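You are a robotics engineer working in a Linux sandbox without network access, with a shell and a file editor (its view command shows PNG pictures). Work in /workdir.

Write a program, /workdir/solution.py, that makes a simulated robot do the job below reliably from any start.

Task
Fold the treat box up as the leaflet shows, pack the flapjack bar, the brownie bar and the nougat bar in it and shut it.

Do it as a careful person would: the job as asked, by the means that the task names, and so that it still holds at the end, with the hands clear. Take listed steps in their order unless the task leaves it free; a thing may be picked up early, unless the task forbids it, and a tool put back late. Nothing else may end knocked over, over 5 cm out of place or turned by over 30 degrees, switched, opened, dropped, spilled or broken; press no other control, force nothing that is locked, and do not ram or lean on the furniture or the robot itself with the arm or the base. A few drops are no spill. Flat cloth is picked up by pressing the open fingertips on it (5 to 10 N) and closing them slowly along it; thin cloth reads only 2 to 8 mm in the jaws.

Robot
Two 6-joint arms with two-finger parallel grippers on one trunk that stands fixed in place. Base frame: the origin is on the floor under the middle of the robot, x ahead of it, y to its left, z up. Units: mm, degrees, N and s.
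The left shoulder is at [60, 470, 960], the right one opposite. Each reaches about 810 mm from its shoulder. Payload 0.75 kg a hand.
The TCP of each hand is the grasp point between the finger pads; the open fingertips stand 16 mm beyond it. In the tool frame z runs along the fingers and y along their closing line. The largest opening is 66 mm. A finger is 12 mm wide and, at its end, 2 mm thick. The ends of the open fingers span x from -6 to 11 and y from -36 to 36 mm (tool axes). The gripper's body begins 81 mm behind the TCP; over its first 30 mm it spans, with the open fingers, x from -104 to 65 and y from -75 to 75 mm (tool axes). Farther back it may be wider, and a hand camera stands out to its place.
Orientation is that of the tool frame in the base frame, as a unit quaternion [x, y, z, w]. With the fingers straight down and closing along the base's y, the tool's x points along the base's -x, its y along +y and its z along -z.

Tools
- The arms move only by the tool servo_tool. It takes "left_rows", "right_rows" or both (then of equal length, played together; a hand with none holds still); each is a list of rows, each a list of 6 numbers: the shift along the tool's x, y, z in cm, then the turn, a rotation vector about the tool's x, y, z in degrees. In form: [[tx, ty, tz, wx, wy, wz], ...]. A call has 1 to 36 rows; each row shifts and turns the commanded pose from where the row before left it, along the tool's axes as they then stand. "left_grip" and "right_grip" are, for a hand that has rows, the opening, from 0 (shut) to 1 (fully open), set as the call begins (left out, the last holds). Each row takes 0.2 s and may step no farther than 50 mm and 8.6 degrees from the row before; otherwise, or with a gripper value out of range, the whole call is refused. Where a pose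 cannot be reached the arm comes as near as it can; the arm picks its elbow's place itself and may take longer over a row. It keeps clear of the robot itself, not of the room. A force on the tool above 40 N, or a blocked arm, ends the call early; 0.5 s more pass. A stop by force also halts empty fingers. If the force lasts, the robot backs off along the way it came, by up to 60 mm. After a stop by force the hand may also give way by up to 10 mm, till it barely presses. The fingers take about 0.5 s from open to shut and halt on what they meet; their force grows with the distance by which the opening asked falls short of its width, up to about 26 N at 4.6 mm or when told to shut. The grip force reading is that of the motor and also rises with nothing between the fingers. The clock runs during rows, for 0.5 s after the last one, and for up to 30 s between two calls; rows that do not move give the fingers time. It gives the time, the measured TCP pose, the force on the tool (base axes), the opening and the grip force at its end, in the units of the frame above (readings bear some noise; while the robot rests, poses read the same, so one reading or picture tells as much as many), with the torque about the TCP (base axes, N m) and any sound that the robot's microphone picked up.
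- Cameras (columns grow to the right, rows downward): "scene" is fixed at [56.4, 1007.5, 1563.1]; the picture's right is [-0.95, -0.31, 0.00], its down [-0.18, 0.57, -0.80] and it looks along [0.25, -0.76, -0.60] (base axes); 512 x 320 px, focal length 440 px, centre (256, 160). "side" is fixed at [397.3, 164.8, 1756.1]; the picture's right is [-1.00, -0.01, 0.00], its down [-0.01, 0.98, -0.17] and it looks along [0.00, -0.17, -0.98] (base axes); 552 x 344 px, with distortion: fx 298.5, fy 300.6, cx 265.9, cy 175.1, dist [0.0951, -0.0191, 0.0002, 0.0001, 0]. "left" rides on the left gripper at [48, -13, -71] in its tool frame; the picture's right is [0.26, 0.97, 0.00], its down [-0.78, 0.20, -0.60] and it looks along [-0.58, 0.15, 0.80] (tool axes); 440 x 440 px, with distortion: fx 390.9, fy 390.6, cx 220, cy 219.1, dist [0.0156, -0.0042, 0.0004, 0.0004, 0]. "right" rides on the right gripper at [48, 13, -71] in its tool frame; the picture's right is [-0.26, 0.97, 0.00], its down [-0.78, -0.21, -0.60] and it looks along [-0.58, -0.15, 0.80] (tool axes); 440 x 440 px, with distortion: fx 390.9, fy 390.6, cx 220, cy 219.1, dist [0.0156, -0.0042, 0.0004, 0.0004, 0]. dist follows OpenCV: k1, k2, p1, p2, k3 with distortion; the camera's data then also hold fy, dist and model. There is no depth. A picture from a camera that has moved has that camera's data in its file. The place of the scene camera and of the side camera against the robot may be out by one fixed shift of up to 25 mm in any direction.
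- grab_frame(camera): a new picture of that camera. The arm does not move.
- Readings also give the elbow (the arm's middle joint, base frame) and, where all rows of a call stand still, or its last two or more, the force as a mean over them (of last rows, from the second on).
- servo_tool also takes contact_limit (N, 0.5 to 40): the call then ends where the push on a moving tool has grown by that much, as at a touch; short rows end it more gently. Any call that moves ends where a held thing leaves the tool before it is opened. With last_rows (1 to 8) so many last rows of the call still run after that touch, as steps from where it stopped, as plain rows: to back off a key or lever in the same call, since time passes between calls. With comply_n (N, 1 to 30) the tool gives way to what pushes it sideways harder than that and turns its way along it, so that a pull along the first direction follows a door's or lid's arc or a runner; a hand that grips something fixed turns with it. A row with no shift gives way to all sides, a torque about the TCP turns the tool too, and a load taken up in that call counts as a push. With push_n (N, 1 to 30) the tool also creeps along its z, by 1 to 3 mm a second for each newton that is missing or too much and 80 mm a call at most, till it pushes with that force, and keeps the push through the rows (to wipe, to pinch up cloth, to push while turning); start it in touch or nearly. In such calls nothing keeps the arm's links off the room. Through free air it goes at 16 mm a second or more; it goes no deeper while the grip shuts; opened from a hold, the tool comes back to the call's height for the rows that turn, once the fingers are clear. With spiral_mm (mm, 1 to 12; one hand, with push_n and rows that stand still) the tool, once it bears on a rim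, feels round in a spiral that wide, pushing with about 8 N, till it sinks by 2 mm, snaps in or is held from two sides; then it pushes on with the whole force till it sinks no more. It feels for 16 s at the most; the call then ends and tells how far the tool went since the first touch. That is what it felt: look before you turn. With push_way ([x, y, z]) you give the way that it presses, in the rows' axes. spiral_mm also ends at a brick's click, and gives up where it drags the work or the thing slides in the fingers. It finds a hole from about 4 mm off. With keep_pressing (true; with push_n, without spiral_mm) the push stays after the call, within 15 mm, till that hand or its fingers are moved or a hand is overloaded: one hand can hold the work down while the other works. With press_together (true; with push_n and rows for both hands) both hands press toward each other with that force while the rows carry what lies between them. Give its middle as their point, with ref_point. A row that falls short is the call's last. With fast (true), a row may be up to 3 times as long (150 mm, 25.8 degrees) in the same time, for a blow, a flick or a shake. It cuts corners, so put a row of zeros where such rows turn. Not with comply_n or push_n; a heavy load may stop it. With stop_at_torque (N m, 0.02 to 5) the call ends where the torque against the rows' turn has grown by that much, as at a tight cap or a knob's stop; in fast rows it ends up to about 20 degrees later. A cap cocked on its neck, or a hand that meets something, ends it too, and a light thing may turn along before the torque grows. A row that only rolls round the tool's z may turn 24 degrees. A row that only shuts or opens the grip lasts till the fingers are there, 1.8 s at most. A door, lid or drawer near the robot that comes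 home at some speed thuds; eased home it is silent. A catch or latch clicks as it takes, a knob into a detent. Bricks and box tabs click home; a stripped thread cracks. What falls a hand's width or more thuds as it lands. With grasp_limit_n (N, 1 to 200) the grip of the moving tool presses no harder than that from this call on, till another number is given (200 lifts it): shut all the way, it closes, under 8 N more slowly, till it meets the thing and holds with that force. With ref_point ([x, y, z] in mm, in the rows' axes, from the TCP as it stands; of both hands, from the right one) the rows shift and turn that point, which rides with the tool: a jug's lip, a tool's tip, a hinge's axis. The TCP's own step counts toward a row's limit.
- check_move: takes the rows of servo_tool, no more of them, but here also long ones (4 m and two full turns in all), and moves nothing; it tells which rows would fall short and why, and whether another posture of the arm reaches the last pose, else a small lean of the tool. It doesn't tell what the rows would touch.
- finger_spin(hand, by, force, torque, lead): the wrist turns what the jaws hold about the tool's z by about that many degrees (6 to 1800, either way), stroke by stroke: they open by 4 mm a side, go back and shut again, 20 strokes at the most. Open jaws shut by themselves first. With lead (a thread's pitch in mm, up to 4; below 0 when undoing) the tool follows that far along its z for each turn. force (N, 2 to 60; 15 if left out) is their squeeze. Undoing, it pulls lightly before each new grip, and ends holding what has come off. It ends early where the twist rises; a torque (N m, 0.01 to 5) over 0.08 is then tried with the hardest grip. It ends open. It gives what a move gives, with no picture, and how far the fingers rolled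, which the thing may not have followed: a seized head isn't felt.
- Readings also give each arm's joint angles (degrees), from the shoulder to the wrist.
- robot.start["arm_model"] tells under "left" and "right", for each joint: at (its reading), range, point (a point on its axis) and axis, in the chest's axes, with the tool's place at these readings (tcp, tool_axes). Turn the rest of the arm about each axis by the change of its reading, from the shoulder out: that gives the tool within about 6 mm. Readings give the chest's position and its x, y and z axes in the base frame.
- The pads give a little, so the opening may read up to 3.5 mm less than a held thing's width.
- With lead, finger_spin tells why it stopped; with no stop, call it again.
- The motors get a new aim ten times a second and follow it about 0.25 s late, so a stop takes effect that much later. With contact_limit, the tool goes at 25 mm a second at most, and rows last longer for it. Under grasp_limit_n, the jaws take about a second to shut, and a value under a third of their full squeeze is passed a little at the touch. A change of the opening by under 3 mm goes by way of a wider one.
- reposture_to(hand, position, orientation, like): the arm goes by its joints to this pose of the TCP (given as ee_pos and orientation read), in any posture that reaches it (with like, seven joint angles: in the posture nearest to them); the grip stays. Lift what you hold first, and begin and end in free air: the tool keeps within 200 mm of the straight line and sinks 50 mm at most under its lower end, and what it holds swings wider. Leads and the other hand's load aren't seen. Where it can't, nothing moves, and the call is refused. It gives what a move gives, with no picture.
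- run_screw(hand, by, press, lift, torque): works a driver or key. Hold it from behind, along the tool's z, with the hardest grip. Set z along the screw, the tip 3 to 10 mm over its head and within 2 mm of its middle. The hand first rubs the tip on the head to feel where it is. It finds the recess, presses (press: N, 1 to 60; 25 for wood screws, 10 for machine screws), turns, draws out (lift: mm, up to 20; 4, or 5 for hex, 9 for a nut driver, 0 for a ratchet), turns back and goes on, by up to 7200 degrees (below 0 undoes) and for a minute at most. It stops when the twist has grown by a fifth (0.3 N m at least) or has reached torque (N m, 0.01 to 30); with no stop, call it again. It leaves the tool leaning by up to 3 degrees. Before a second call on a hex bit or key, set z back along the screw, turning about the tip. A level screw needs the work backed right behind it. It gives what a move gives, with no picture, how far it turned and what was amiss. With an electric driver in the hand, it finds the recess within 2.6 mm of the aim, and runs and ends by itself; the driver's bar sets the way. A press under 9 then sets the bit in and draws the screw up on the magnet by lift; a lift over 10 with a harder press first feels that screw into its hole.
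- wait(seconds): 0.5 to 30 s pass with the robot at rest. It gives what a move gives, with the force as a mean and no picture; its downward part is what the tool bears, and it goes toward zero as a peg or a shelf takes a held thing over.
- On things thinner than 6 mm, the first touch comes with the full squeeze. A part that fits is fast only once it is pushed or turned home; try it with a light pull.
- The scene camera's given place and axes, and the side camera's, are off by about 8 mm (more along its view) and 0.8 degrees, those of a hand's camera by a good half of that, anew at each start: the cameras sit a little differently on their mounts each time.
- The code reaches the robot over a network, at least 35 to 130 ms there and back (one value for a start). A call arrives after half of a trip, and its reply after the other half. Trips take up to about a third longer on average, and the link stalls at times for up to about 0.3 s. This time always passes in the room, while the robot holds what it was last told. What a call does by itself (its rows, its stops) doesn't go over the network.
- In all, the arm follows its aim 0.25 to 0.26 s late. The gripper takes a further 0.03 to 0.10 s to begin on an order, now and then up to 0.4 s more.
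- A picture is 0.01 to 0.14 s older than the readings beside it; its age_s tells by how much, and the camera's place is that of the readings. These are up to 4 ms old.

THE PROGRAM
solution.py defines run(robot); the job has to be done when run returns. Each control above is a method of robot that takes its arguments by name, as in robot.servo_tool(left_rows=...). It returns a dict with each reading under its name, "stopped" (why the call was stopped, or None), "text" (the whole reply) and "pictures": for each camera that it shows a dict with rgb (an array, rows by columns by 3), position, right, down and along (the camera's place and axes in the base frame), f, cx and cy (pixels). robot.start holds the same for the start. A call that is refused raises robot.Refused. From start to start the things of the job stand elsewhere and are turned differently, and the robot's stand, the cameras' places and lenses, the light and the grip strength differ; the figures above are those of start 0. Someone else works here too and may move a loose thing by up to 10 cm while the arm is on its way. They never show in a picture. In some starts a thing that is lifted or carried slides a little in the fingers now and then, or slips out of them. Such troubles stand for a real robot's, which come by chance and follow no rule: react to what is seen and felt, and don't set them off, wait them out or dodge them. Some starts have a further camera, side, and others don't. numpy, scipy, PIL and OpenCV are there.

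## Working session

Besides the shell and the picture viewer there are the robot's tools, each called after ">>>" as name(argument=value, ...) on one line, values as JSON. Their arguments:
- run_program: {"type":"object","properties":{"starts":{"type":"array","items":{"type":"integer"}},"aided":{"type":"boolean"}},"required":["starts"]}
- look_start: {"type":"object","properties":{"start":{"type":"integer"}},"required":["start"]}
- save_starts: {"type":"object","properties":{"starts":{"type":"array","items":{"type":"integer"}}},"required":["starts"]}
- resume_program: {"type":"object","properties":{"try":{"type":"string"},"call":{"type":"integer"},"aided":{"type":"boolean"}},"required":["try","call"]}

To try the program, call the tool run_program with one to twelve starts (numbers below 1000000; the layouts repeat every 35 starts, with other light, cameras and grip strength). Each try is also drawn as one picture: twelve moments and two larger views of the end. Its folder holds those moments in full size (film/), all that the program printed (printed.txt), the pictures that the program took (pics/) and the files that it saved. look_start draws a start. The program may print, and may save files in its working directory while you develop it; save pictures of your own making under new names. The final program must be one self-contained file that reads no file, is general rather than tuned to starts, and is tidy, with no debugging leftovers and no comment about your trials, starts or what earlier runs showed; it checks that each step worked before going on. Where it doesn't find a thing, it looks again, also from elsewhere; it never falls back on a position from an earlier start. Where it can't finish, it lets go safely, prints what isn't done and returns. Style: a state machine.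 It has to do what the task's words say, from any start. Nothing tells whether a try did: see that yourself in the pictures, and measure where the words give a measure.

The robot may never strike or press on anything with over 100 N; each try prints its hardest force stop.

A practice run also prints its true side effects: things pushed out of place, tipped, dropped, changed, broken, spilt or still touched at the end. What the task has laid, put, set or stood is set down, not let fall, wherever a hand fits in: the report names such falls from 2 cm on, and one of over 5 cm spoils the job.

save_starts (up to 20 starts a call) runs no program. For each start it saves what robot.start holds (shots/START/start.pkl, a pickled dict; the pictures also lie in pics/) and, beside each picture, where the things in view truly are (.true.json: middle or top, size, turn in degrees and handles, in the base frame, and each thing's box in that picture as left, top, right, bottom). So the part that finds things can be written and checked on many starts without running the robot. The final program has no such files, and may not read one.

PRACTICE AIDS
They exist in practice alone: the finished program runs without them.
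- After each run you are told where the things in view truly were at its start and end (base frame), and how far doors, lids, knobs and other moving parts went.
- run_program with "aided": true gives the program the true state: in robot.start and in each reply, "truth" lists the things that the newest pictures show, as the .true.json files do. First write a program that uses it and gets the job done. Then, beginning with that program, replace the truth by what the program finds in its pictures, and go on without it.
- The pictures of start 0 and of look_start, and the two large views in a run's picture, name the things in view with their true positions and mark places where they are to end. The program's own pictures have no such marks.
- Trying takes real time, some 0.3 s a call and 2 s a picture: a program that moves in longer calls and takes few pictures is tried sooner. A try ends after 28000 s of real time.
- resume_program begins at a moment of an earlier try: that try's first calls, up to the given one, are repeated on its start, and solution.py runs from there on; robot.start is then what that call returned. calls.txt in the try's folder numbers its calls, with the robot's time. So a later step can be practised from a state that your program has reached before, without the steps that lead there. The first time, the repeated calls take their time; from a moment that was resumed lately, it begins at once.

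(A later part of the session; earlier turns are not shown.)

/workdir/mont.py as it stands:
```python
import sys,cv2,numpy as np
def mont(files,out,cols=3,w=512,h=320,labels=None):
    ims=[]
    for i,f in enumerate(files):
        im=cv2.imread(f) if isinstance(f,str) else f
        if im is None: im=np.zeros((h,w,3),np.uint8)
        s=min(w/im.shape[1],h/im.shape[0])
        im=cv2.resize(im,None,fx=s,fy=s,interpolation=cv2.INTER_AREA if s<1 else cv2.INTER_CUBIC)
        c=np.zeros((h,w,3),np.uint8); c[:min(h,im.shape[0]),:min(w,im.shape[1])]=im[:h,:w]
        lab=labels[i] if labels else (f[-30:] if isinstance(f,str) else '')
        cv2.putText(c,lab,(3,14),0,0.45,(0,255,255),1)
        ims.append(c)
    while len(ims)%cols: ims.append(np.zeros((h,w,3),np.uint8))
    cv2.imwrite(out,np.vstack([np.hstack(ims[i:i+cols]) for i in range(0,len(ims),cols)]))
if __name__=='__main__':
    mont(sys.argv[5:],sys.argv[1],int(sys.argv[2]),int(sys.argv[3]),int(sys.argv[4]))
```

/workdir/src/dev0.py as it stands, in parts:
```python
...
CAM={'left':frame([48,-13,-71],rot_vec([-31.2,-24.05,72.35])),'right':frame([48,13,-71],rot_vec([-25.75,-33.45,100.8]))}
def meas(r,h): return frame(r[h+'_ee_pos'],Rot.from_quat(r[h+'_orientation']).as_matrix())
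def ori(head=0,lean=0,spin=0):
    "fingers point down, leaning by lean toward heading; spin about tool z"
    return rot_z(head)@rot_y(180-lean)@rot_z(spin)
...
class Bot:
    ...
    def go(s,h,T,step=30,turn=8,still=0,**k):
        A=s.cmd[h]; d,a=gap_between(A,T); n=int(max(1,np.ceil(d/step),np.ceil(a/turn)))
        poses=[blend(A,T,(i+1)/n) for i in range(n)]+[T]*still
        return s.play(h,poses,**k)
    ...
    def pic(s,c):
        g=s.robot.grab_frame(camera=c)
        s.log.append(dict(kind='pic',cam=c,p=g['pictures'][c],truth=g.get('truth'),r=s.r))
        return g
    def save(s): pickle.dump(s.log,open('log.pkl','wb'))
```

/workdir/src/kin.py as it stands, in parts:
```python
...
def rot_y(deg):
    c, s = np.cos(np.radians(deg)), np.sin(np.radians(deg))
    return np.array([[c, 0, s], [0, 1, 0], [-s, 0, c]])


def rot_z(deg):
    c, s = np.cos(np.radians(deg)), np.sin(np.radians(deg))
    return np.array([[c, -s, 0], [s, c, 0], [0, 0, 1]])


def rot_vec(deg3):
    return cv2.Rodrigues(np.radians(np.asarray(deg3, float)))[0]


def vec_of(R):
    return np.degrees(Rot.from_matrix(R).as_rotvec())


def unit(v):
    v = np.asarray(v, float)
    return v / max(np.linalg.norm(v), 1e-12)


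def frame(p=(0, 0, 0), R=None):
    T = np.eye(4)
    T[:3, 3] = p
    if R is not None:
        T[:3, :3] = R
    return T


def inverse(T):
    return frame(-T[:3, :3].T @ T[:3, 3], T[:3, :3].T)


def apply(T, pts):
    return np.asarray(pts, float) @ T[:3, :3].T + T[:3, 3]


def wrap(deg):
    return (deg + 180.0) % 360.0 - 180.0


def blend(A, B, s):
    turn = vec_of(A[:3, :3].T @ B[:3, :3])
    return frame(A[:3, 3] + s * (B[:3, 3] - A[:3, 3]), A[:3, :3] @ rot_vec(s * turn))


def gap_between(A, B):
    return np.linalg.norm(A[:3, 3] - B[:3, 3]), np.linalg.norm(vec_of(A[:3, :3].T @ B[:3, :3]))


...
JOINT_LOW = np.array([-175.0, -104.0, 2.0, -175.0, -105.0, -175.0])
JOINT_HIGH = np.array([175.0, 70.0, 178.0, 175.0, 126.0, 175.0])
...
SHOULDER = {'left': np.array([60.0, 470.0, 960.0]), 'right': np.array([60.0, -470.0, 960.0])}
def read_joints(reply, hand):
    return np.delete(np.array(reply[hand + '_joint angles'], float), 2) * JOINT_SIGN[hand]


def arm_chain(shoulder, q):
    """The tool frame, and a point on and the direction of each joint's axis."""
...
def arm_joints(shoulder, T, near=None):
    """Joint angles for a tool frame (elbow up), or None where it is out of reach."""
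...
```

View /workdir/tmp/a.png

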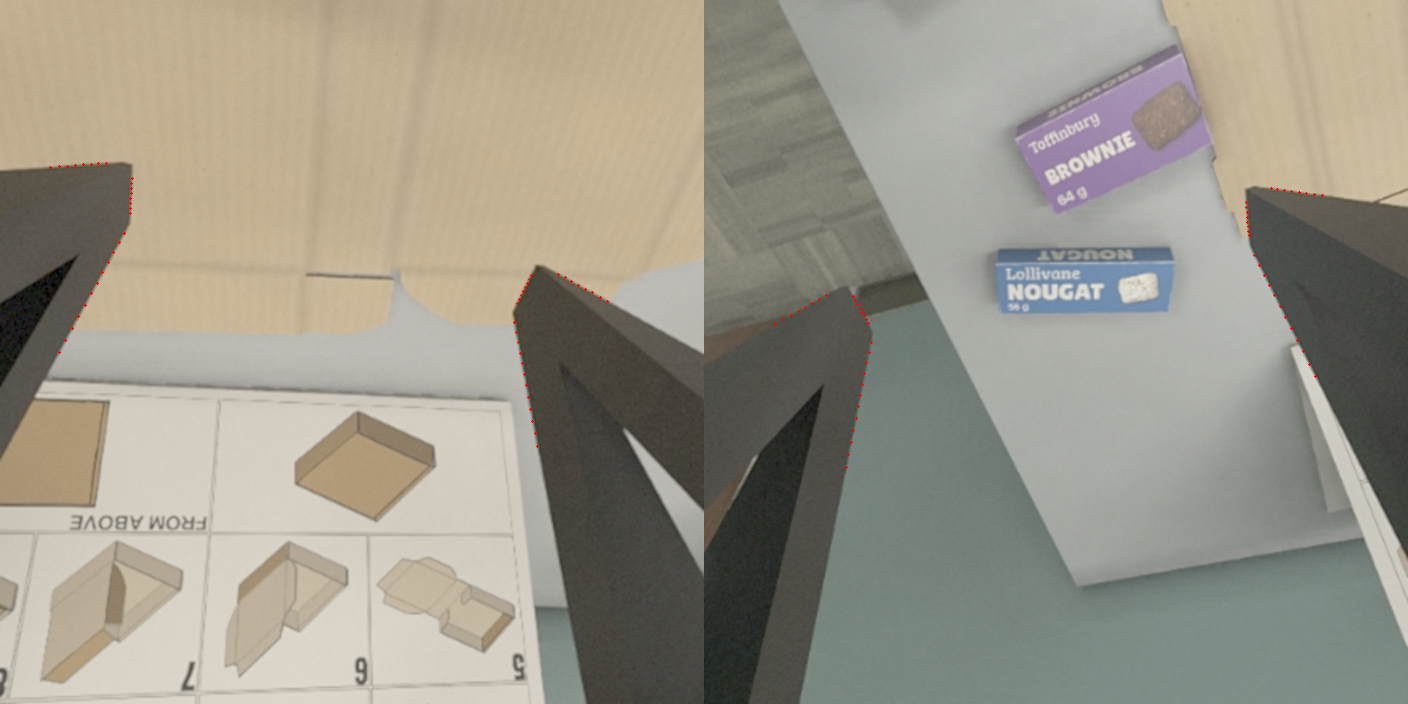

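```bash
cd /workdir && cat > solution.py <<'E'
import sys; sys.path.insert(0,'/workdir/src')
from dev0 import *
np.set_printoptions(suppress=True,linewidth=200)
def run(robot):
    b=Bot(robot); h='left'; f=open('out.txt','w')
    T0=frame([400,180,830],ori(-45,20)); b.go(h,T0,left_grip=1); q0=arm_joints(SHOULDER[h],T0)
    for js in [(0,1),(2,3),(4,5)]:
        for v in [.4,.8,1.2,1.6,2,2.4,2.4,2,1.6,1.2,.8,.4,0,-.4,-.8,0]:
            q=q0.copy(); q[list(js)]+=v
            r=b.go(h,arm_chain(SHOULDER[h],q)[0])
            print(js,v,np.round(arm_joints(SHOULDER[h],meas(r,h))-q0,2),file=f)
    def rep(tag,r): print(tag,np.round(b.cmd[h][:3,3],1),r['left_ee_pos'],r['left_ft_force'],r['stopped'],r['clock'],file=f)
    for z in [780,765,760,755,750,745,740,735,730,730,740,750,760,770,780]:
        r=b.go(h,frame([440,140,z],ori(-45,0)),step=10); rep('press',r)
        if z in (765,750,730): b.pic(h)
    r=b.go(h,frame([440,140,720],ori(-45,0)),step=5,contact_limit=6); rep('cl',r); print(r['text'],file=f)
    for i in range(2): r=b.go(h,b.cmd[h]); rep('still',r)
    r=b.go(h,frame([440,140,760],ori(-45,0)),step=10); rep('up40',r)
    print([k for k in r],file=f)
    b.save()
E
```

```text
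(no output)
```

>>> run_program(starts=[27], aided=true)

```text
start 27: the program ran to its end; ended at 62 s after 73 calls; force stops 0; side effects: none; picture: runs/006_start27/film.png
truly, at the start (base frame, mm): treat box middle [447.0, 51.0, 741.0], turned 0.0 degrees; flapjack bar middle [320.0, -190.0, 750.0], turned -71.0 degrees; treat box inside top [447.0, 52.0, 743.0], turned 0.0 degrees; brownie bar middle [450.0, -221.0, 750.0], turned -124.0 degrees; nougat bar middle [565.0, -273.0, 749.0], turned -108.0 degrees; treat box left side middle [326.0, 51.0, 741.0], turned to 0.0 degrees (shut 90.0, open 0.0); treat box left front ear middle [325.0, -61.0, 741.0], turned to -0.0 degrees (shut 90.0, open 0.0); treat box front wall middle [446.0, -60.0, 741.0], turned to -0.0 degrees (shut 90.0, open 0.0); treat box wall top middle [446.0, -88.0, 741.0], turned to -0.0 degrees (shut 90.0, open 0.0); treat box left back ear middle [327.0, 161.0, 741.0], turned to 0.0 degrees (shut 90.0, open 0.0); treat box inner wall middle [446.0, -114.0, 741.0], turned to 0.0 degrees (shut 90.0, open 0.0); treat box back wall middle [447.0, 161.0, 741.0], turned to -0.0 degrees (shut 90.0, open 0.0); treat box right side middle [567.0, 50.0, 741.0], turned to 0.0 degrees (shut 90.0, open 0.0); treat box right front ear middle [566.0, -63.0, 741.0], turned to -0.0 degrees (shut 90.0, open 0.0); treat box left lid wing middle [337.0, 271.0, 741.0], turned to 0.0 degrees (shut 90.0, open 0.0); treat box right back ear middle [568.0, 160.0, 741.0], turned to 0.0 degrees (shut 90.0, open 0.0)
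truly, at the end (base frame, mm): treat box middle [450.0, 47.0, 741.0], turned 0.0 degrees; flapjack bar middle [320.0, -190.0, 750.0], turned -71.0 degrees; treat box inside top [450.0, 49.0, 743.0], turned 0.0 degrees; brownie bar middle [450.0, -221.0, 750.0], turned -124.0 degrees; nougat bar middle [565.0, -273.0, 749.0], turned -108.0 degrees; treat box back wall middle [451.0, 158.0, 741.0], turned to -0.0 degrees (shut 90.0, open 0.0); treat box left back ear middle [330.0, 158.0, 742.0], turned to 0.0 degrees (shut 90.0, open 0.0); treat box lid middle [451.0, 264.0, 741.0], turned to 0.0 degrees (shut 90.0, open 0.0); treat box right back ear middle [571.0, 158.0, 742.0], turned to 0.0 degrees (shut 90.0, open 0.0); treat box left side middle [330.0, 48.0, 742.0], turned to 0.0 degrees (shut 90.0, open 0.0); treat box left lid wing middle [340.0, 267.0, 742.0], turned to 0.0 degrees (shut 90.0, open 0.0); treat box right side middle [571.0, 47.0, 742.0], turned to 0.0 degrees (shut 90.0, open 0.0); treat box right lid wing middle [561.0, 267.0, 742.0], turned to 0.0 degrees (shut 90.0, open 0.0); treat box front wall middle [450.0, -63.0, 742.0], turned to 0.0 degrees (shut 90.0, open 0.0); treat box lid flap middle [451.0, 365.0, 741.0], turned to -0.0 degrees (shut 90.0, open 0.0); treat box left front ear middle [330.0, -65.0, 742.0], turned to 0.0 degrees (shut 90.0, open 0.0)
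truly, parts that move: treat box left side turns from 90 (shut) to 0 (open) degrees: 0 at the start, 0 to 0 on the way, 0 at the end; treat box left front ear turns from 90 (shut) to 0 (open) degrees: -0 at the start, -0 to -0 on the way, 0 at the end; treat box front wall turns from 90 (shut) to 0 (open) degrees: -0 at the start, -0 to -0 on the way, 0 at the end; treat box wall top turns from 90 (shut) to 0 (open) degrees: -0 at the start, -0 to -0 on the way, -0 at the end; treat box left back ear turns from 90 (shut) to 0 (open) degrees: 0 at the start, 0 to 0 on the way, 0 at the end; treat box inner wall turns from 90 (shut) to 0 (open) degrees: 0 at the start, 0 to 0 on the way, 0 at the end; treat box back wall turns from 90 (shut) to 0 (open) degrees: -0 at the start, -0.1 to -0 on the way, -0 at the end; treat box right side turns from 90 (shut) to 0 (open) degrees: 0 at the start, 0 to 0 on the way, 0 at the end
STOP stopped in row 7 (left hand): the force on the tool changed by as much as was asked; the commanded pose now lies on the row's line, as far along as the tool got
```

```bash
cd /workdir && cat runs/006*/out.txt | grep -v "^right\|^chest"
```

```text
(0, 1) 0.4 [ 0.28  0.08  0.49 -1.23 -0.48  1.31]
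(0, 1) 0.8 [ 0.62  0.1   0.43 -1.29  0.04  1.27]
(0, 1) 1.2 [ 1.16  0.5   0.43 -1.13 -0.16  1.17]
(0, 1) 1.6 [ 1.32  0.8   0.48 -1.2  -0.42  0.93]
(0, 1) 2 [ 1.78  1.37  0.41 -1.23 -0.29  1.01]
(0, 1) 2.4 [ 2.19  1.77  0.38 -1.23 -0.02  1.12]
(0, 1) 2.4 [ 2.19  1.79  0.38 -1.23 -0.05  1.12]
(0, 1) 2 [ 2.27  1.8   0.38 -1.23 -0.03  1.06]
(0, 1) 1.6 [ 1.81  1.81  0.41 -0.82 -0.18  0.78]
(0, 1) 1.2 [ 1.47  1.68  0.39 -0.75 -0.3   0.54]
(0, 1) 0.8 [ 0.97  1.44  0.42 -0.93 -0.39  0.7 ]
(0, 1) 0.4 [ 0.45  1.21  0.28 -0.79 -0.18  0.3 ]
(0, 1) 0 [ 0.05  0.77  0.37 -0.62 -0.21  0.03]
(0, 1) -0.4 [-0.23  0.34  0.37 -0.81 -0.18  0.3 ]
(0, 1) -0.8 [-0.33  0.04  0.39 -1.06 -0.03  0.91]
(0, 1) 0 [-0.4  -0.03  0.35 -0.73 -0.38  0.48]
(2, 3) 0.4 [-0.37 -0.04  0.38 -0.42 -0.23  0.51]
(2, 3) 0.8 [-0.2   0.01  0.53 -0.44 -0.28  0.81]
(2, 3) 1.2 [-0.18 -0.02  1.    0.32 -0.1   0.64]
(2, 3) 1.6 [-0.18 -0.05  1.47  0.53 -0.26  0.73]
(2, 3) 2 [-0.22 -0.06  1.81  1.2  -0.13  0.47]
(2, 3) 2.4 [-0.16 -0.02  2.33  1.29 -0.29  0.83]
(2, 3) 2.4 [-0.11 -0.07  2.4   1.46 -0.27  0.86]
(2, 3) 2 [-0.14 -0.06  2.39  1.48 -0.17  0.59]
(2, 3) 1.6 [-0.18 -0.07  2.26  1.09  0.03  0.57]
(2, 3) 1.2 [-0.2  -0.06  1.93  0.55 -0.12  0.4 ]
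(2, 3) 0.8 [-0.23 -0.14  1.74 -0.03 -0.32  0.37]
(2, 3) 0.4 [-0.15 -0.05  1.1  -0.18 -0.39  0.5 ]
(2, 3) 0 [-0.21 -0.07  0.6  -0.07 -0.04 -0.14]
(2, 3) -0.4 [-0.14 -0.07  0.31 -1.03 -0.12  0.34]
(2, 3) -0.8 [-0.15 -0.08 -0.19 -1.98  0.03  0.98]
(2, 3) 0 [-0.22 -0.07 -0.27 -0.51  0.05  0.09]
(4, 5) 0.4 [-0.08 -0.09 -0.22 -1.4   0.09  1.61]
(4, 5) 0.8 [-0.02 -0.1  -0.13 -0.96  0.34  1.64]
(4, 5) 1.2 [-0.04 -0.08 -0.21 -0.98  1.01  1.67]
(4, 5) 1.6 [ 0.   -0.01 -0.18 -0.69  1.45  1.94]
(4, 5) 2 [ 0.03 -0.05  0.01 -1.42  1.38  3.07]
(4, 5) 2.4 [ 0.02 -0.1   0.13 -0.94  1.74  2.88]
(4, 5) 2.4 [ 0.02 -0.12  0.16 -0.94  1.73  2.89]
(4, 5) 2 [ 0.03 -0.1   0.05 -1.45  1.77  3.45]
(4, 5) 1.6 [-0.02 -0.07  0.06 -0.75  1.53  2.49]
(4, 5) 1.2 [-0.01 -0.07  0.07 -0.9   1.49  2.35]
(4, 5) 0.8 [-0.03 -0.08  0.04 -1.18  1.09  1.84]
(4, 5) 0.4 [ 0.   -0.08  0.06 -0.93  0.61  1.47]
(4, 5) 0 [ 0.05 -0.13  0.13 -1.39  0.17  1.54]
(4, 5) -0.4 [-0.01 -0.08  0.09 -1.31 -0.49  0.75]
(4, 5) -0.8 [-0.04 -0.09  0.07 -0.45 -0.38 -0.24]
(4, 5) 0 [ 0.   -0.12  0.12 -1.31  0.    0.81]
press [440. 140. 780.] [438.4, 140.7, 783.0] [-6.9, 7.1, 2.2] None 44.8
press [440. 140. 765.] [438.3, 140.9, 766.6] [-7.5, 6.3, 1.6] None 45.8
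press [440. 140. 760.] [438.6, 140.9, 762.3] [-7.7, 6.3, 2.1] None 46.8
press [440. 140. 755.] [438.7, 140.2, 759.9] [-7.6, 6.9, 6.9] None 47.6
press [440. 140. 750.] [439.7, 139.5, 759.8] [-9.4, 7.3, 11.3] None 48.5
press [440. 140. 745.] [441.4, 138.0, 759.4] [-9.1, 8.7, 16.5] None 49.4
press [440. 140. 740.] [443.0, 136.6, 759.7] [-11.1, 8.3, 22.1] None 50.2
press [440. 140. 735.] [445.2, 135.1, 759.5] [-12.3, 10.7, 25.9] None 51.1
press [440. 140. 730.] [447.4, 133.4, 759.3] [-13.6, 12.2, 30.6] None 52.0
press [440. 140. 730.] [448.2, 132.6, 759.6] [-13.7, 11.3, 29.8] None 52.9
press [440. 140. 740.] [448.1, 132.6, 759.7] [1.6, -1.7, 17.5] None 53.9
press [440. 140. 750.] [447.5, 132.9, 759.7] [9.1, -6.9, 5.3] None 54.7
press [440. 140. 760.] [442.5, 136.7, 759.7] [7.2, -7.5, -1.3] None 55.6
press [440. 140. 770.] [438.7, 139.9, 762.7] [7.4, -5.6, -4.0] None 56.4
press [440. 140. 780.] [438.2, 140.3, 773.0] [5.4, -4.9, -4.6] None 57.3
cl [440. 140. 720.] [440.3, 138.7, 759.9] [-3.3, 2.7, 0.7] stopped in row 7 (left hand): the force on the tool changed by as much as was asked; the commanded pose now lies on the row's line, as far along as the tool got 59.3
clock: 59.3
left_ee_pos: [440.3, 138.7, 759.9]
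left_orientation: [0.382, 0.924, -0.003, 0.001]
left_ft_force: [-3.3, 2.7, 0.7]
left_wrist_torque: [-0.06, -0.1, 0.02]
left_finger_gap: 66.1
left_grip_force: 0.1
left_joint angles: [40.9, 45.4, 0.0, 78.8, 0.4, 55.6, -4.2]
left_elbow: [253.0, 303.0, 1127.9]
left joints allow a turn about the tool's z of: [170.0, -180.0]
stopped in row 7 (left hand): the force on the tool changed by as much as was asked; the commanded pose now lies on the row's line, as far along as the tool got
still [440. 140. 720.] [440.1, 138.9, 759.9] [-2.8, 3.3, 0.6] None 60.1
still [440. 140. 720.] [440.1, 138.8, 760.0] [-3.1, 2.6, 0.8] None 61.0
up40 [440. 140. 760.] [436.9, 141.6, 790.5] [2.4, -1.2, -3.9] None 62.4
['stopped', 'text', 'clock', 'left_ee_pos', 'left_orientation', 'left_ft_force', 'left_wrist_torque', 'left_finger_gap', 'left_grip_force', 'left_joint angles', 'left_elbow', 'right_ee_pos', 'right_orientation', 'right_ft_force', 'right_wrist_torque', 'right_finger_gap', 'right_grip_force', 'right_joint angles', 'right_elbow', "left joints allow a turn about the tool's z of", 'chest position', 'chest axes', 'truth', 'pictures']
```

```bash
cd /workdir && python3 - <<'E'
import sys; sys.path.insert(0,'src')
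from dev0 import *
np.set_printoptions(suppress=True,linewidth=200)
log=[e for e in pickle.load(open('runs/006_start27/log.pkl','rb')) if e['kind']=='move']
h='left'
for e in log[33:49:2]+log[51:64]:
    qc=arm_joints(SHOULDER[h],e['cmd']); q=read_joints(e['r'],h)
    T,P,A=arm_chain(SHOULDER[h],q)
    tr={t['name']:t for t in e['r']['truth']}
    print(np.round(qc-q,2),np.round(T[:3,3]-e['r']['left_ee_pos'],1),np.round(vec_of(T[:3,:3]@meas(e['r'],h)[:3,:3].T),2),e['r']['left_ft_force'],tr['treat box']['centre'],len(tr))
E
```

```text
[ 0.06  0.02  0.27  1.52  0.25 -1.43] [ 0.   0.  -0.3] [ 0.03  0.06 -0.1 ] [2.7, -3.3, 1.0] [447.0, 51.0, 741.0] 16
[ 0.06  0.02  0.17  1.12  0.25 -0.63] [-0.4 -0.1 -0.6] [-0.01  0.06 -0.07] [2.9, -2.9, 0.1] [447.0, 51.0, 741.0] 16
[ 0.06  0.12 -0.03  1.32  0.55 -0.93] [-0.5 -0.2  0.4] [ 0.04  0.01 -0.02] [2.0, -3.9, 0.3] [447.0, 51.0, 741.0] 16
[-0.04  0.12 -0.03  0.82  0.45 -0.43] [0.3 0.2 0.4] [ 0.11  0.04 -0.02] [0.6, -1.9, -0.3] [447.0, 51.0, 741.0] 16
[-0.04  0.12 -0.13  0.82  0.05 -0.93] [-0.1  0.6 -0. ] [-0.    0.06  0.07] [2.5, -1.2, 0.0] [447.0, 51.0, 741.0] 16
[-0.04  0.12 -0.13  1.22 -0.25 -1.23] [ 0.   0.7 -0.1] [ 0.03 -0.02 -0.07] [0.6, 0.7, 0.4] [447.0, 51.0, 741.0] 16
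[-0.04  0.12 -0.03  1.22 -0.25 -1.33] [ 0.4 -0.1  0.3] [ 0.04 -0.03  0.07] [0.9, 0.3, -0.7] [447.0, 51.0, 741.0] 16
[-0.04  0.12 -0.03  0.62 -0.45 -0.73] [0.4 0.2 0.3] [-0.07  0.02  0.04] [-0.6, 1.5, -1.0] [447.0, 51.0, 741.0] 16
[-0.07  0.54 -0.51  0.4  -0.03 -0.07] [-0.1 -0.3  0.2] [-0.08  0.02 -0.  ] [-7.7, 6.3, 2.1] [447.0, 51.0, 741.0] 16
[-0.07  0.82 -0.52  0.4  -0.19 -0.07] [0.1 0.2 0. ] [0.05 0.11 0.04] [-7.6, 6.9, 6.9] [447.0, 50.0, 741.0] 16
[-0.07  1.3  -0.45  0.4  -0.45 -0.07] [ 0.1 -0.  -0.3] [0.04 0.06 0.  ] [-9.4, 7.3, 11.3] [448.0, 49.0, 741.0] 16
[-0.07  1.79 -0.19  0.4  -0.8  -0.07] [0.1 0.  0.5] [0.02 0.03 0.04] [-9.1, 8.7, 16.5] [449.0, 48.0, 741.0] 16
[-0.07  2.19  0.05  0.4  -1.04 -0.07] [ 0.2 -0.1 -0.2] [-0.   -0.    0.04] [-11.1, 8.3, 22.1] [451.0, 47.0, 741.0] 16
[-0.07  2.69  0.17  0.4  -1.16 -0.07] [-0.2 -0.1  0. ] [ 0.1   0.06 -0.1 ] [-12.3, 10.7, 25.9] [453.0, 45.0, 741.0] 16
[-0.07  3.11  0.48  0.3  -1.38  0.03] [-0.  -0.1  0.2] [ 0.01  0.05 -0.06] [-13.6, 12.2, 30.6] [455.0, 43.0, 741.0] 16
[-0.07  3.01  0.68  0.3  -1.38  0.03] [-0.1  0.1 -0.1] [ 0.09  0.04 -0.06] [-13.7, 11.3, 29.8] [456.0, 42.0, 741.0] 16
[-0.07  1.79  0.75  0.3  -0.24  0.03] [-0.2  0.3 -0.6] [ 0.09  0.04 -0.06] [1.6, -1.7, 17.5] [456.0, 42.0, 741.0] 16
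[-0.07  0.7   0.75  0.3   0.85 -0.07] [ 0.2  0.2 -0.1] [-0.05 -0.02 -0.01] [9.1, -6.9, 5.3] [456.0, 43.0, 741.0] 16
[-0.07 -0.26  0.49  0.4   0.57 -0.17] [0.4 0.1 0.2] [0.06 0.13 0.05] [7.2, -7.5, -1.3] [452.0, 46.0, 741.0] 16
[-0.07 -0.78 -0.04  0.4   0.52 -0.17] [0.1 0.4 0.3] [0.02 0.04 0.04] [7.4, -5.6, -4.0] [451.0, 47.0, 742.0] 16
[-0.07 -0.77 -0.14  0.4   0.41 -0.17] [-0.   0.5 -0.4] [0.   0.13 0.04] [5.4, -4.9, -4.6] [451.0, 47.0, 742.0] 16
```

```bash
cd /workdir && cat > src/motion.py <<'E'
from kin import *

# ---------------------------------------------------------------- arms

DEAD_BAND = np.array([0.2, 0.62, 0.42])                   # degrees by which a joint trails its aim
STIFFNESS = np.array([86.0, 305.0, 300.0, 80.0, 88.0, 20.0])  # N m per radian
TIP = np.array([3.5, 0.0, 16.4])                          # between the fingertips, in the tool frame
FULL_GAP = 66.0


class Trouble(Exception):
    """A step cannot go on as planned."""


class Arm:
    """One arm: its readings, its commanded pose and what is known of its errors."""

    def __init__(self, name, reply):
        self.name = name
        self.shoulder = SHOULDER[name]
        self.shift = np.zeros(3)
        self.offsets = np.zeros(6)
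        self.sag = np.zeros(3)
        self.way = np.zeros(3)
        self.force = np.zeros(3)
        self.read(reply)
        self.opening = self.gap
        self.restart()

    def read(self, reply):
        q = read_joints(reply, self.name)
        tool, points, axes = arm_chain(self.shoulder, q)
        miss = np.array(reply[self.name + '_ee_pos']) - tool[:3, 3]
        J = self.jacobian(q)
        q[:3] += 0.6 * np.linalg.solve(J.T @ J + np.eye(3), J.T @ miss)
        self.q = q
        self.gap = reply[self.name + '_finger_gap']

    def restart(self):
        """Take the pose that is read as the commanded one."""
        self.commanded = arm_chain(self.shoulder, self.q)[0]
        self.goal_q = self.q.copy()
        self.goal = self.pose
        self.way[:] = 0

    def jacobian(self, q):
        """Shift of the TCP (mm) per degree of the three big joints."""
        tool, points, axes = arm_chain(self.shoulder, q)
        return np.radians(np.cross(axes[:3], tool[:3, 3] - points[:3])).T

    @property
    def pose(self):
        return arm_chain(self.shoulder + self.shift, self.q + self.offsets)[0]

    def joints_for(self, T, margin=0.0):
        """The readings at which the tool truly is at T, or None."""
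        q = arm_joints(self.shoulder + self.shift, T)
        if q is None:
            return None
        q = q - self.offsets
        q[5] = wrap(q[5])
        if (q < JOINT_LOW + margin).any() or (q > JOINT_HIGH - margin).any() or q[2] < 22 + 2 * margin:
            return None
        return q

    def row_to(self, T, force):
        """The row that takes the tool to T while its tips press with that force."""
        q = self.joints_for(T)
        if q is None:
            raise Trouble('the %s arm cannot reach %s' % (self.name, np.round(T[:3, 3])))
        self.way = np.clip(self.way + (q - self.goal_q)[:3] / 0.05, -1, 1)
        self.goal, self.goal_q, self.force = T, q, np.asarray(force, float)
        tool, points, axes = arm_chain(self.shoulder, q)
        torque = np.cross(axes, apply(tool, TIP) - points) @ self.force / 1000
        aim = q + np.degrees(torque / STIFFNESS)
        aim[:3] += self.sag + DEAD_BAND * self.way
        target = arm_chain(self.shoulder, np.clip(aim, JOINT_LOW + 0.3, JOINT_HIGH - 0.3))[0]
        step = inverse(self.commanded) @ target
        self.commanded = target
        return [float(v) for v in np.r_[step[:3, 3] / 10, vec_of(step[:3, :3])]]

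    def shortfall(self):
        """Degrees that the three big joints lack to bring the TCP to its goal."""
        J = self.jacobian(self.q)
        return np.linalg.solve(J.T @ J + 0.5 * np.eye(3), J.T @ (self.goal[:3, 3] - self.pose[:3, 3]))
E
cat > src/dev1.py <<'E'
from motion import *
import pickle,sys
np.set_printoptions(suppress=True,linewidth=200)
SH={'left side':'L','right side':'R','left front ear':'LF','right front ear':'RF','left back ear':'LB','right back ear':'RB','front wall':'F','wall top':'T','inner wall':'I','back wall':'B','lid':'lid','left lid wing':'LW','right lid wing':'RW','lid flap':'flap'}
def hand_R(z,y):
    z=unit(z); y=unit(np.array(y,float)-z*np.dot(y,z)); return np.array([np.cross(y,z),y,z]).T
class Dev:
    def __init__(s,robot):
        s.robot=robot; s.r=robot.start; s.arm={h:Arm(h,s.r) for h in SHOULDER}; s.L=s.arm['left']; s.R=s.arm['right']; s.f=open('out.txt','w'); s.n=0; s.log=[]
        s.T={}
        s.upd(s.r)
    def upd(s,r):
        s.seen={t['name']:t for t in r.get('truth',[])}; s.T.update(s.seen)
    def box(s):
        t=s.T['treat box']; return frame([*t['centre'][:2],741.5],rot_z(t['yaw']))
    def state(s):
        t=s.T['treat box']
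        return '%s %d t%s '%([int(v) for v in t['centre']],t['yaw'],t['tilt'])+' '.join('%s=%.0f'%(v,s.seen['treat box '+k]['now']) for k,v in SH.items() if 'treat box '+k in s.seen and abs(s.seen['treat box '+k]['now'])>.5)
    def p(s,*a): print(*a,file=s.f,flush=True)
    def play(s,a,poses,forces,gap=None,tag=None,**k):
        if gap is not None: k[a.name+'_grip']=gap/66; a.opening=gap
        for i in range(0,len(poses),36):
            rows=[a.row_to(T,F) for T,F in zip(poses[i:i+36],forces[i:i+36])]
            s.r=s.robot.servo_tool(**{a.name+'_rows':rows},**k); s.n+=1; s.upd(s.r)
            for b in s.arm.values(): b.read(s.r)
            extra=[l for l in s.r['text'].split('\n') if not l.startswith(('left','right','chest','clock'))]
            if extra: s.p('   !!',extra)
            if s.r['stopped']: a.restart(); break
        if tag is not None: s.p(s.n,tag,'err',np.round(a.pose[:3,3]-a.goal[:3,3],1),'gap',a.gap,s.state())
    def go(s,a,*Ts,step=30,turn=7,force=(0,0,0),still=0,**k):
        A=a.goal; poses=[]
        for T in Ts:
            d,an=gap_between(A,T); n=int(max(1,np.ceil(d/step),np.ceil(an/turn)))
            poses+=[blend(A,T,(i+1)/n) for i in range(n)]; A=T
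        poses+=[A]*still
        s.play(a,poses,[force]*len(poses),**k)
    def settle(s,a,tol=.7):
        for i in range(4):
            if np.linalg.norm(a.pose[:3,3]-a.goal[:3,3])<tol: break
            e=a.shortfall(); big=np.abs(e)>.04
            trail=a.sag+DEAD_BAND*a.way+e
            a.sag=trail-DEAD_BAND*a.way
            a.way=np.where(big,np.sign(e),a.way)
            s.play(a,[a.goal],[a.force],tag=None)
        s.p('   settled',i,np.round(a.pose[:3,3]-a.goal[:3,3],1),np.round(a.sag,2))
    def pic(s,c):
        g=s.robot.grab_frame(camera=c); s.n+=1; s.upd(g); return g
def at(B,p,R,finger=0,gap=66):
    "tool frame with the fingertip (finger=+-1: that finger's inner edge) at p, all in frame B"
    return B@frame(np.array(p,float)-R@(TIP+[0,finger*gap/2,0]),R)
def cal27(d):
    d.L.shift=np.array([-11.5,1.0,-0.8]); d.L.offsets=np.array([1.5,-.6,.2,-3.6,-2.3,-1.])
E
cat > t6.py <<'E'
import sys; sys.path.insert(0,'src')
from dev0 import *
from scipy.optimize import least_squares
np.set_printoptions(suppress=True,linewidth=200)
out=pickle.load(open('tmp/fits.pkl','rb'))
Q0=np.array([0,40,70,0,60,0.])
for s in [4,27,33]:
    D=[o for o in out if o[0]==s and o[2]>190 and o[3]<.45]
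    Q=[arm_joints(SHOULDER[o[1]],o[4],o[6]) for o in D]
    def res(X):
        r=[]
        for o,q in zip(D,Q):
            h=o[1]; x=X[:24] if h=='left' else X[24:48]
            T=frame(SHOULDER[h]+x[:3],rot_vec(x[21:24]))@arm_chain(np.zeros(3),q+x[3:9]+x[15:21]*np.radians(q-Q0))[0]@frame(x[9:12])@CAM[h]@frame(R=rot_vec(x[12:15]))@inverse(CAM[h])
            Bc=frame([400,50,740])@frame([*X[48:50],0],rot_z(X[50]))@frame([-400,-50,-740])
            E=Bc@o[5]
            r.append(np.r_[E[:3,3]-T[:3,3],3*vec_of(E[:3,:3]@T[:3,:3].T)])
        return np.array(r)
    for name,idx in [('joints',range(3,15)),('+shift',range(15)),('+gain',range(3,21)),('+both',range(21)),('+shift+tilt',list(range(15))+[21,22])]:
        use=np.zeros(24);use[list(idx)]=1; use=np.r_[use,use,1,1,1]
        f=least_squares(lambda x:np.r_[res(x*use).ravel(),x[:48]*.05,x[48:]],np.zeros(51),loss='soft_l1')
        print(s,len(D),name.ljust(10),np.round(res(f.x*use).std(0)/[1,1,1,3,3,3],2),np.round(f.x[48:],1))
        if name in('+shift',): print('   ',list(np.round(f.x[list(idx)],2).tolist()),list(np.round(f.x[24:][list(idx)],2).tolist()))
E
python3 t6.py
```

```text
4 32 joints     [0.59 0.47 0.42 0.13 0.11 0.12] [ 3.1 -0.5 -0.2]
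4 32 +shift     [0.58 0.4  0.43 0.12 0.1  0.11] [ 0.   0.  -0.1]
    [-6.03, -1.29, -2.98, 0.92, -0.24, -0.1, -2.32, -1.01, -0.87, -6.25, 2.15, 4.0, -0.45, 0.4, -1.32] [-2.84, 0.27, -0.04, 0.84, 0.24, -0.2, -2.62, -0.82, 0.07, -1.31, -0.42, 8.06, -0.37, -0.35, -0.11]
4 32 +gain      [0.59 0.49 0.38 0.13 0.1  0.1 ] [ 1.7 -0.4 -0.2]
4 32 +both      [0.57 0.37 0.36 0.12 0.08 0.1 ] [ 0.   0.  -0.1]
4 32 +shift+tilt [0.57 0.39 0.4  0.12 0.09 0.12] [ 0.   0.  -0.1]
27 39 joints     [0.61 0.56 0.44 0.15 0.13 0.08] [ 4.  -3.5 -1. ]
27 39 +shift     [0.47 0.46 0.46 0.11 0.13 0.06] [ 0.   0.  -0.3]
    [-8.25, 2.32, -1.28, 1.26, -0.4, 0.22, -3.65, -2.28, -0.52, 2.04, 0.65, -2.58, 0.32, 0.97, -1.19] [4.61, -2.75, -1.19, -0.36, -0.18, -0.02, 1.74, 0.9, 1.44, 1.72, 1.89, -2.13, 0.06, 0.02, 0.32]
27 39 +gain      [0.52 0.59 0.5  0.13 0.11 0.1 ] [ 1.7 -2.2 -0.9]
27 39 +both      [0.48 0.45 0.43 0.11 0.12 0.06] [ 0.  -0.  -0.3]
27 39 +shift+tilt [0.46 0.45 0.41 0.11 0.12 0.06] [ 0.   0.  -0.2]
33 37 joints     [0.5  0.38 0.47 0.09 0.1  0.07] [-1.1  5.6  0.4]
33 37 +shift     [0.43 0.32 0.42 0.08 0.1  0.06] [-0.  0.  0.]
    [3.65, -5.65, -1.08, -0.79, 0.37, -0.22, 3.93, 2.45, 0.54, 0.88, 1.57, -5.77, 0.09, 0.92, -0.52] [-3.32, -2.26, 0.02, 0.59, -0.14, 0.23, -0.85, -2.03, 2.06, 3.86, 2.45, -3.75, -0.07, -0.35, 0.83]
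33 37 +gain      [0.44 0.32 0.48 0.09 0.11 0.08] [-0.7  4.4  0.3]
33 37 +both      [0.39 0.3  0.35 0.07 0.09 0.07] [-0.  0.  0.]
33 37 +shift+tilt [0.36 0.27 0.36 0.08 0.09 0.06] [-0.   0.   0.1]
```

```bash
cd /workdir && sed -i '$d' src/dev1.py && cat >> src/dev1.py <<'E'
    d.L.shift=np.array([-8.25, 2.32, -1.28]); d.L.offsets=np.array([1.26, -0.4, 0.22, -3.65, -2.28, -2.0])
    d.R.shift=np.array([4.61, -2.75, -1.19]); d.R.offsets=np.array([-0.36, -0.18, -0.02, 1.74, 0.9, 1.7])
    d.L.restart(); d.R.restart()
E
cat > solution.py <<'E'
import sys; sys.path.insert(0,'/workdir/src')
from dev1 import *
def run(robot):
    d=Dev(robot); cal27(d); B=d.box(); L,R=d.L,d.R
    Rh=hand_R([.3,.6,-.7],[-1,0,0]); Rh=hand_R(Rh[:,2],np.cross([0,0,1],Rh[:,2]))
    d.go(L,at(B,[-120,60,150],hand_R([.25,-.25,-1],[1,0,0])))
    d.go(R,at(B,[10,-105,150],Rh),at(B,[10,-105,20],Rh),tag='above'); d.settle(R)
    d.go(R,at(B,[10,-105,1.5],Rh),step=6,tag='down'); d.go(R,R.goal,force=[0,0,-12],tag='press')
    Rl=hand_R([.25,-.25,-1],[1,0,0]); Rl=rot_y(-14)@hand_R([0,-.25,-1],[1,0,0])
    d.go(L,at(B,[-155,30,15],Rl,-1),tag='above'); d.settle(L)
    d.go(L,at(B,[-155,30,-1.5],Rl,-1),step=5,force=[0,0,-3],tag='down'); d.pic('left'); d.pic('side')
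    d.go(L,at(B,[-141,30,-1.5],Rl,-1),step=3,force=[0,0,-1],tag='in'); d.pic('left')
    def arc(a,r=44): return at(B,[-96.5-r*np.cos(np.radians(a)),30,r*np.sin(np.radians(a))],Rl,-1)
    for a in [3,6,10,15,20,30,45]:
        d.go(L,arc(a),step=3,tag='arc%d'%a)
    d.pic('left')
    for a in [45,70,90,110,130,145]:
        d.go(L,*[arc(x,38) for x in np.arange(5,a+1,5)],step=8,tag='arc%d'%a); d.pic('left')
        d.go(L,*[arc(x,38) for x in np.arange(a,4,-5)],step=8,tag='back'); 
        d.go(L,L.goal,still=15,tag='wait')
    d.pic('scene'); d.pic('right')
E
```

```text
(no output)
```

>>> run_program(starts=[27], aided=true)

```text
start 27: the program ran to its end; ended at 109 s after 52 calls; force stops 0; side effects: treat box front is still touched; treat box left side is still touched; picture: runs/007_start27/film.png
truly, at the start (base frame, mm): treat box middle [447.0, 51.0, 741.0], turned 0.0 degrees; flapjack bar middle [320.0, -190.0, 750.0], turned -71.0 degrees; treat box inside top [447.0, 52.0, 743.0], turned 0.0 degrees; brownie bar middle [450.0, -221.0, 750.0], turned -124.0 degrees; nougat bar middle [565.0, -273.0, 749.0], turned -108.0 degrees; treat box left side middle [326.0, 51.0, 741.0], turned to 0.0 degrees (shut 90.0, open 0.0); treat box left front ear middle [325.0, -61.0, 741.0], turned to -0.0 degrees (shut 90.0, open 0.0); treat box front wall middle [446.0, -60.0, 741.0], turned to -0.0 degrees (shut 90.0, open 0.0); treat box wall top middle [446.0, -88.0, 741.0], turned to -0.0 degrees (shut 90.0, open 0.0); treat box left back ear middle [327.0, 161.0, 741.0], turned to 0.0 degrees (shut 90.0, open 0.0); treat box inner wall middle [446.0, -114.0, 741.0], turned to 0.0 degrees (shut 90.0, open 0.0); treat box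 back wall middle [447.0, 161.0, 741.0], turned to -0.0 degrees (shut 90.0, open 0.0); treat box right side middle [567.0, 50.0, 741.0], turned to 0.0 degrees (shut 90.0, open 0.0); treat box right front ear middle [566.0, -63.0, 741.0], turned to -0.0 degrees (shut 90.0, open 0.0); treat box left lid wing middle [337.0, 271.0, 741.0], turned to 0.0 degrees (shut 90.0, open 0.0); treat box right back ear middle [568.0, 160.0, 741.0], turned to 0.0 degrees (shut 90.0, open 0.0)
truly, at the end (base frame, mm): treat box middle [449.0, 54.0, 741.0], turned 0.0 degrees; flapjack bar middle [320.0, -190.0, 750.0], turned -71.0 degrees; treat box inside top [449.0, 56.0, 743.0], turned 0.0 degrees; brownie bar middle [450.0, -221.0, 750.0], turned -124.0 degrees; nougat bar middle [565.0, -273.0, 749.0], turned -108.0 degrees; treat box front wall middle [449.0, -57.0, 741.0], turned to -0.0 degrees (shut 90.0, open 0.0); treat box wall top middle [449.0, -84.0, 741.0], turned to 0.1 degrees (shut 90.0, open 0.0); treat box left side middle [329.0, 55.0, 741.0], turned to -0.0 degrees (shut 90.0, open 0.0); treat box inner wall middle [448.0, -111.0, 742.0], turned to -0.0 degrees (shut 90.0, open 0.0); treat box left back ear middle [329.0, 165.0, 742.0], turned to -0.0 degrees (shut 90.0, open 0.0); treat box right front ear middle [569.0, -59.0, 742.0], turned to 0.0 degrees (shut 90.0, open 0.0); treat box left front ear middle [328.0, -58.0, 742.0], turned to 0.0 degrees (shut 90.0, open 0.0); treat box back wall middle [450.0, 165.0, 741.0], turned to -0.0 degrees (shut 90.0, open 0.0); treat box right side middle [570.0, 54.0, 742.0], turned to 0.0 degrees (shut 90.0, open 0.0); treat box left lid wing middle [340.0, 274.0, 742.0], turned to 0.0 degrees (shut 90.0,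 open 0.0); treat box lid middle [450.0, 270.0, 741.0], turned to 0.0 degrees (shut 90.0, open 0.0)
truly, parts that move: treat box left side turns from 90 (shut) to 0 (open) degrees: 0 at the start, 0 to 0 on the way, -0 at the end; treat box left front ear turns from 90 (shut) to 0 (open) degrees: -0 at the start, -0 to -0 on the way, 0 at the end; treat box front wall turns from 90 (shut) to 0 (open) degrees: -0 at the start, -0 to -0 on the way, -0 at the end; treat box wall top turns from 90 (shut) to 0 (open) degrees: -0 at the start, -0 to 0.1 on the way, 0.1 at the end; treat box left back ear turns from 90 (shut) to 0 (open) degrees: 0 at the start, 0 to 0 on the way, -0 at the end; treat box inner wall turns from 90 (shut) to 0 (open) degrees: 0 at the start, 0 to 0 on the way, -0 at the end; treat box back wall turns from 90 (shut) to 0 (open) degrees: -0 at the start, -0 to -0 on the way, -0 at the end; treat box right side turns from 90 (shut) to 0 (open) degrees: 0 at the start, 0 to 0 on the way, 0 at the end
```

```bash
cd /workdir && cat runs/007*/out.txt
```

```text
2 above err [-0.9 -1.8 -3.3] gap 66.1 [447, 51, 741] 0 t0 
   settled 3 [ 0.3 -0.7 -0.3] [ 0.29 -0.42 -0.02]
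7 down err [2.  1.7 3.3] gap 66.1 [447, 52, 742] 0 t0 
8 press err [2.6 2.6 2.8] gap 65.9 [448, 53, 742] 0 t0 
9 above err [-0.6  2.   1.7] gap 66.1 [448, 53, 742] 0 t0 
   settled 3 [-0.8 -0.5 -1. ] [ 0.01 -0.01 -0.05]
14 down err [-1.5  2.1  1.2] gap 66.1 [448, 53, 742] 0 t0 
17 in err [-11.1  -2.9   1.3] gap 66.1 [448, 53, 742] 0 t0 
19 arc3 err [-2.2 -2.  -0.9] gap 66.1 [448, 53, 742] 0 t0 
20 arc6 err [-0.4 -1.8  0.1] gap 66.1 [448, 53, 742] 0 t0 
21 arc10 err [-0.2 -1.8  0.2] gap 66.1 [448, 53, 742] 0 t0 
22 arc15 err [-0.7 -1.4 -0.2] gap 66.1 [449, 53, 742] 0 t0 
23 arc20 err [-1.4 -1.3  0.2] gap 66.1 [449, 53, 742] 0 t0 
24 arc30 err [-0.3 -0.3 -0.5] gap 66.1 [449, 53, 742] 0 t0 
25 arc45 err [-0.8 -1.2 -1.4] gap 66.1 [449, 53, 742] 0 t0 
27 arc45 err [-1.3 -1.8 -1.6] gap 66.1 [449, 54, 742] 0 t0 
29 back err [ 0.1  1.1 -0.1] gap 66.1 [449, 54, 742] 0 t0 
30 wait err [-0.2  1.  -0.5] gap 65.9 [449, 54, 741] 0 t0 
31 arc70 err [-1.1 -1.1 -0.2] gap 66.1 [449, 54, 741] 0 t0 
33 back err [ 1.1  0.5 -0.1] gap 66.1 [449, 54, 741] 0 t0 
34 wait err [ 0.7  0.6 -0.6] gap 65.9 [449, 54, 741] 0 t0 
35 arc90 err [-1.  -1.9 -0.2] gap 66.1 [449, 54, 741] 0 t0 
37 back err [2.2 0.3 1.1] gap 66.1 [449, 54, 741] 0 t0 
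38 wait err [1.3 0.7 0. ] gap 66.1 [449, 54, 741] 0 t0 
39 arc110 err [-1.1 -0.5 -0.9] gap 66.1 [449, 54, 741] 0 t0 
41 back err [ 1.1  0.4 -0.2] gap 66.1 [449, 54, 741] 0 t0 
42 wait err [ 0.6  0.7 -0.7] gap 65.9 [449, 54, 741] 0 t0 
43 arc130 err [-1.4 -1.5 -1.6] gap 66.1 [449, 54, 741] 0 t0 
45 back err [1.8 0.6 1. ] gap 66.1 [449, 54, 741] 0 t0 
46 wait err [1.5 1.  0.1] gap 66.1 [449, 54, 741] 0 t0 
47 arc145 err [-2.2 -1.2 -1.3] gap 66.1 [449, 54, 741] 0 t0 
49 back err [0.8 0.8 0.6] gap 66.1 [449, 54, 741] 0 t0 
50 wait err [ 0.4  1.3 -0.5] gap 65.9 [449, 54, 741] 0 t0 
```

```bash
cd /workdir && P=runs/007_start27/pics; ls $P | grep png | tr '\n' ' '; python3 mont.py tmp/a.png 3 480 440 $(ls $P/*left.png | sed -n 2,4p) $(ls $P/*side.png | tail -1) $(ls $P/*scene.png | tail -1) $(ls $P/*right.png | tail -1)
```

```text
000_left.png 000_right.png 000_scene.png 000_side.png 018_left.png 019_side.png 021_left.png 031_left.png 033_left.png 039_left.png 044_left.png 050_left.png 056_left.png 062_left.png 066_scene.png 067_right.png 
```

View /workdir/tmp/a.png

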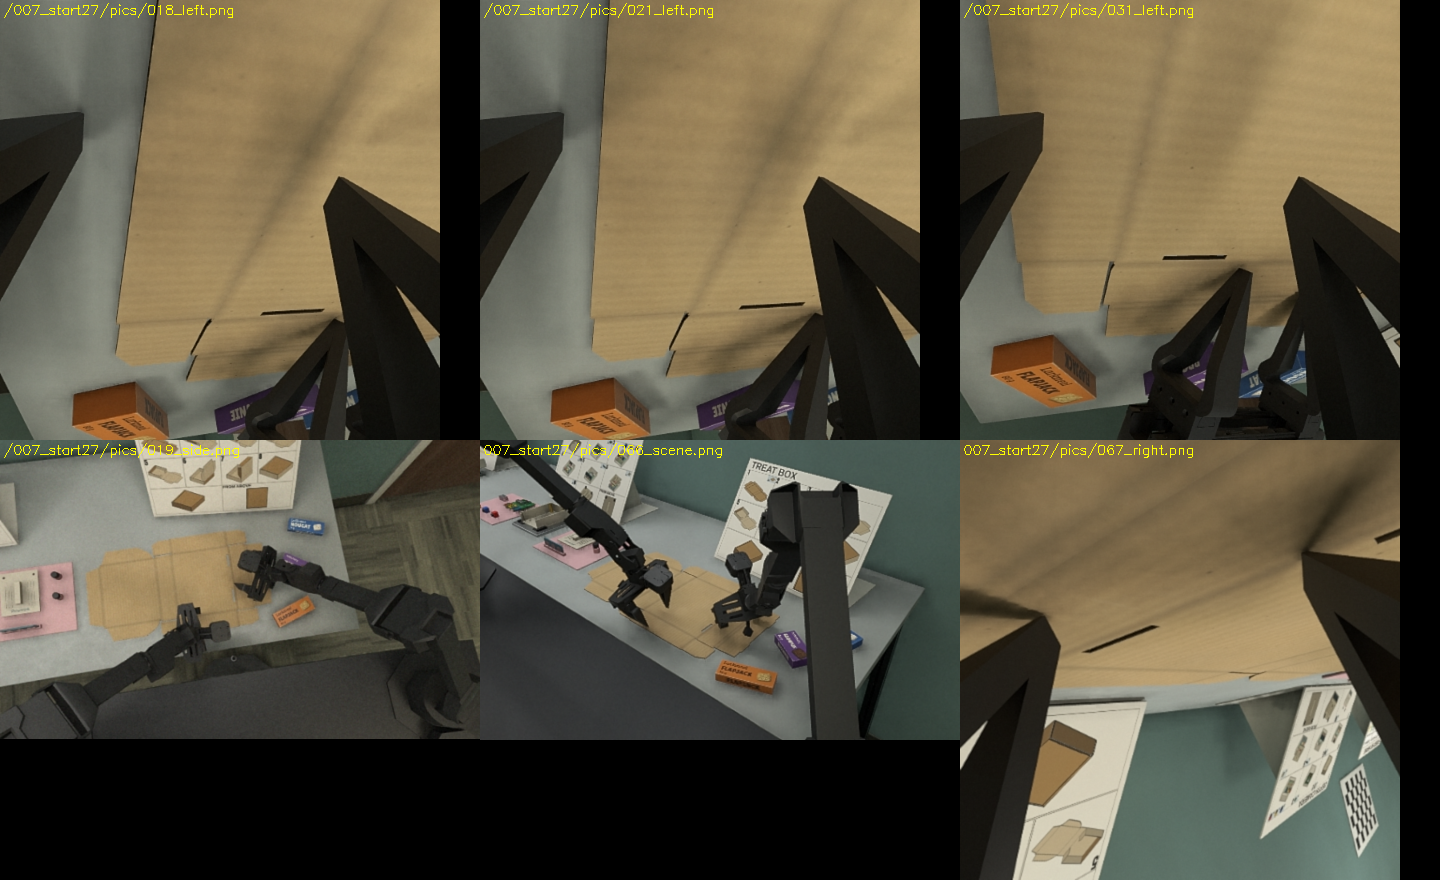

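```bash
cd /workdir && cat > solution.py <<'E'
import sys; sys.path.insert(0,'/workdir/src')
from dev1 import *
def run(robot):
    d=Dev(robot); cal27(d); B=d.box(); L,R=d.L,d.R
    Rh=hand_R([.3,.6,-.7],[-1,0,0]); Rh=hand_R(Rh[:,2],np.cross([0,0,1],Rh[:,2]))
    d.go(L,at(B,[-120,60,150],hand_R([.25,-.25,-1],[1,0,0])))
    d.go(R,at(B,[10,-105,150],Rh),at(B,[10,-105,20],Rh),tag='above'); d.settle(R)
    d.go(R,at(B,[10,-105,4.5],Rh),step=6,tag='down'); d.go(R,R.goal,force=[0,0,-14],tag='press')
    Rl=rot_y(-20)@hand_R([0,0,-1],[1,0,0])
    d.go(L,at(B,[-149,30,12],Rl,-1),tag='above'); d.settle(L)
    d.go(L,at(B,[-149,30,-1],Rl,-1),step=4,force=[0,0,-1],tag='down'); d.pic('left')
    for f in [1,2,4]:
        d.go(L,at(B,[-144,30,-1],Rl,-1),step=2,force=[f,0,-1],tag='in')
    d.pic('left')
    def arc(a,r=48): return at(B,[-96.5-r*np.cos(np.radians(a)),30,r*np.sin(np.radians(a))-1],Rl,-1)
    for a,f in [(2,4),(4,4),(6,4),(10,4),(15,3),(20,2),(30,2),(45,1)]:
        d.go(L,arc(a),step=3,tag='arc%d'%a,force=[f,0,0])
    d.pic('left')
    if d.T['treat box left side']['now']<10: return
    for a in [45,70,90,110,130,145]:
        d.go(L,*[arc(x,38) for x in np.arange(30 if a==45 else 5,a+1,5)],step=8,tag='arc%d'%a); d.pic('left')
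        d.go(L,*[arc(x,38) for x in np.arange(a,4,-5)],step=8,tag='back'); 
        d.go(L,L.goal,still=15,tag='wait')
    d.pic('scene'); d.pic('right')
E
```

```text
(no output)
```

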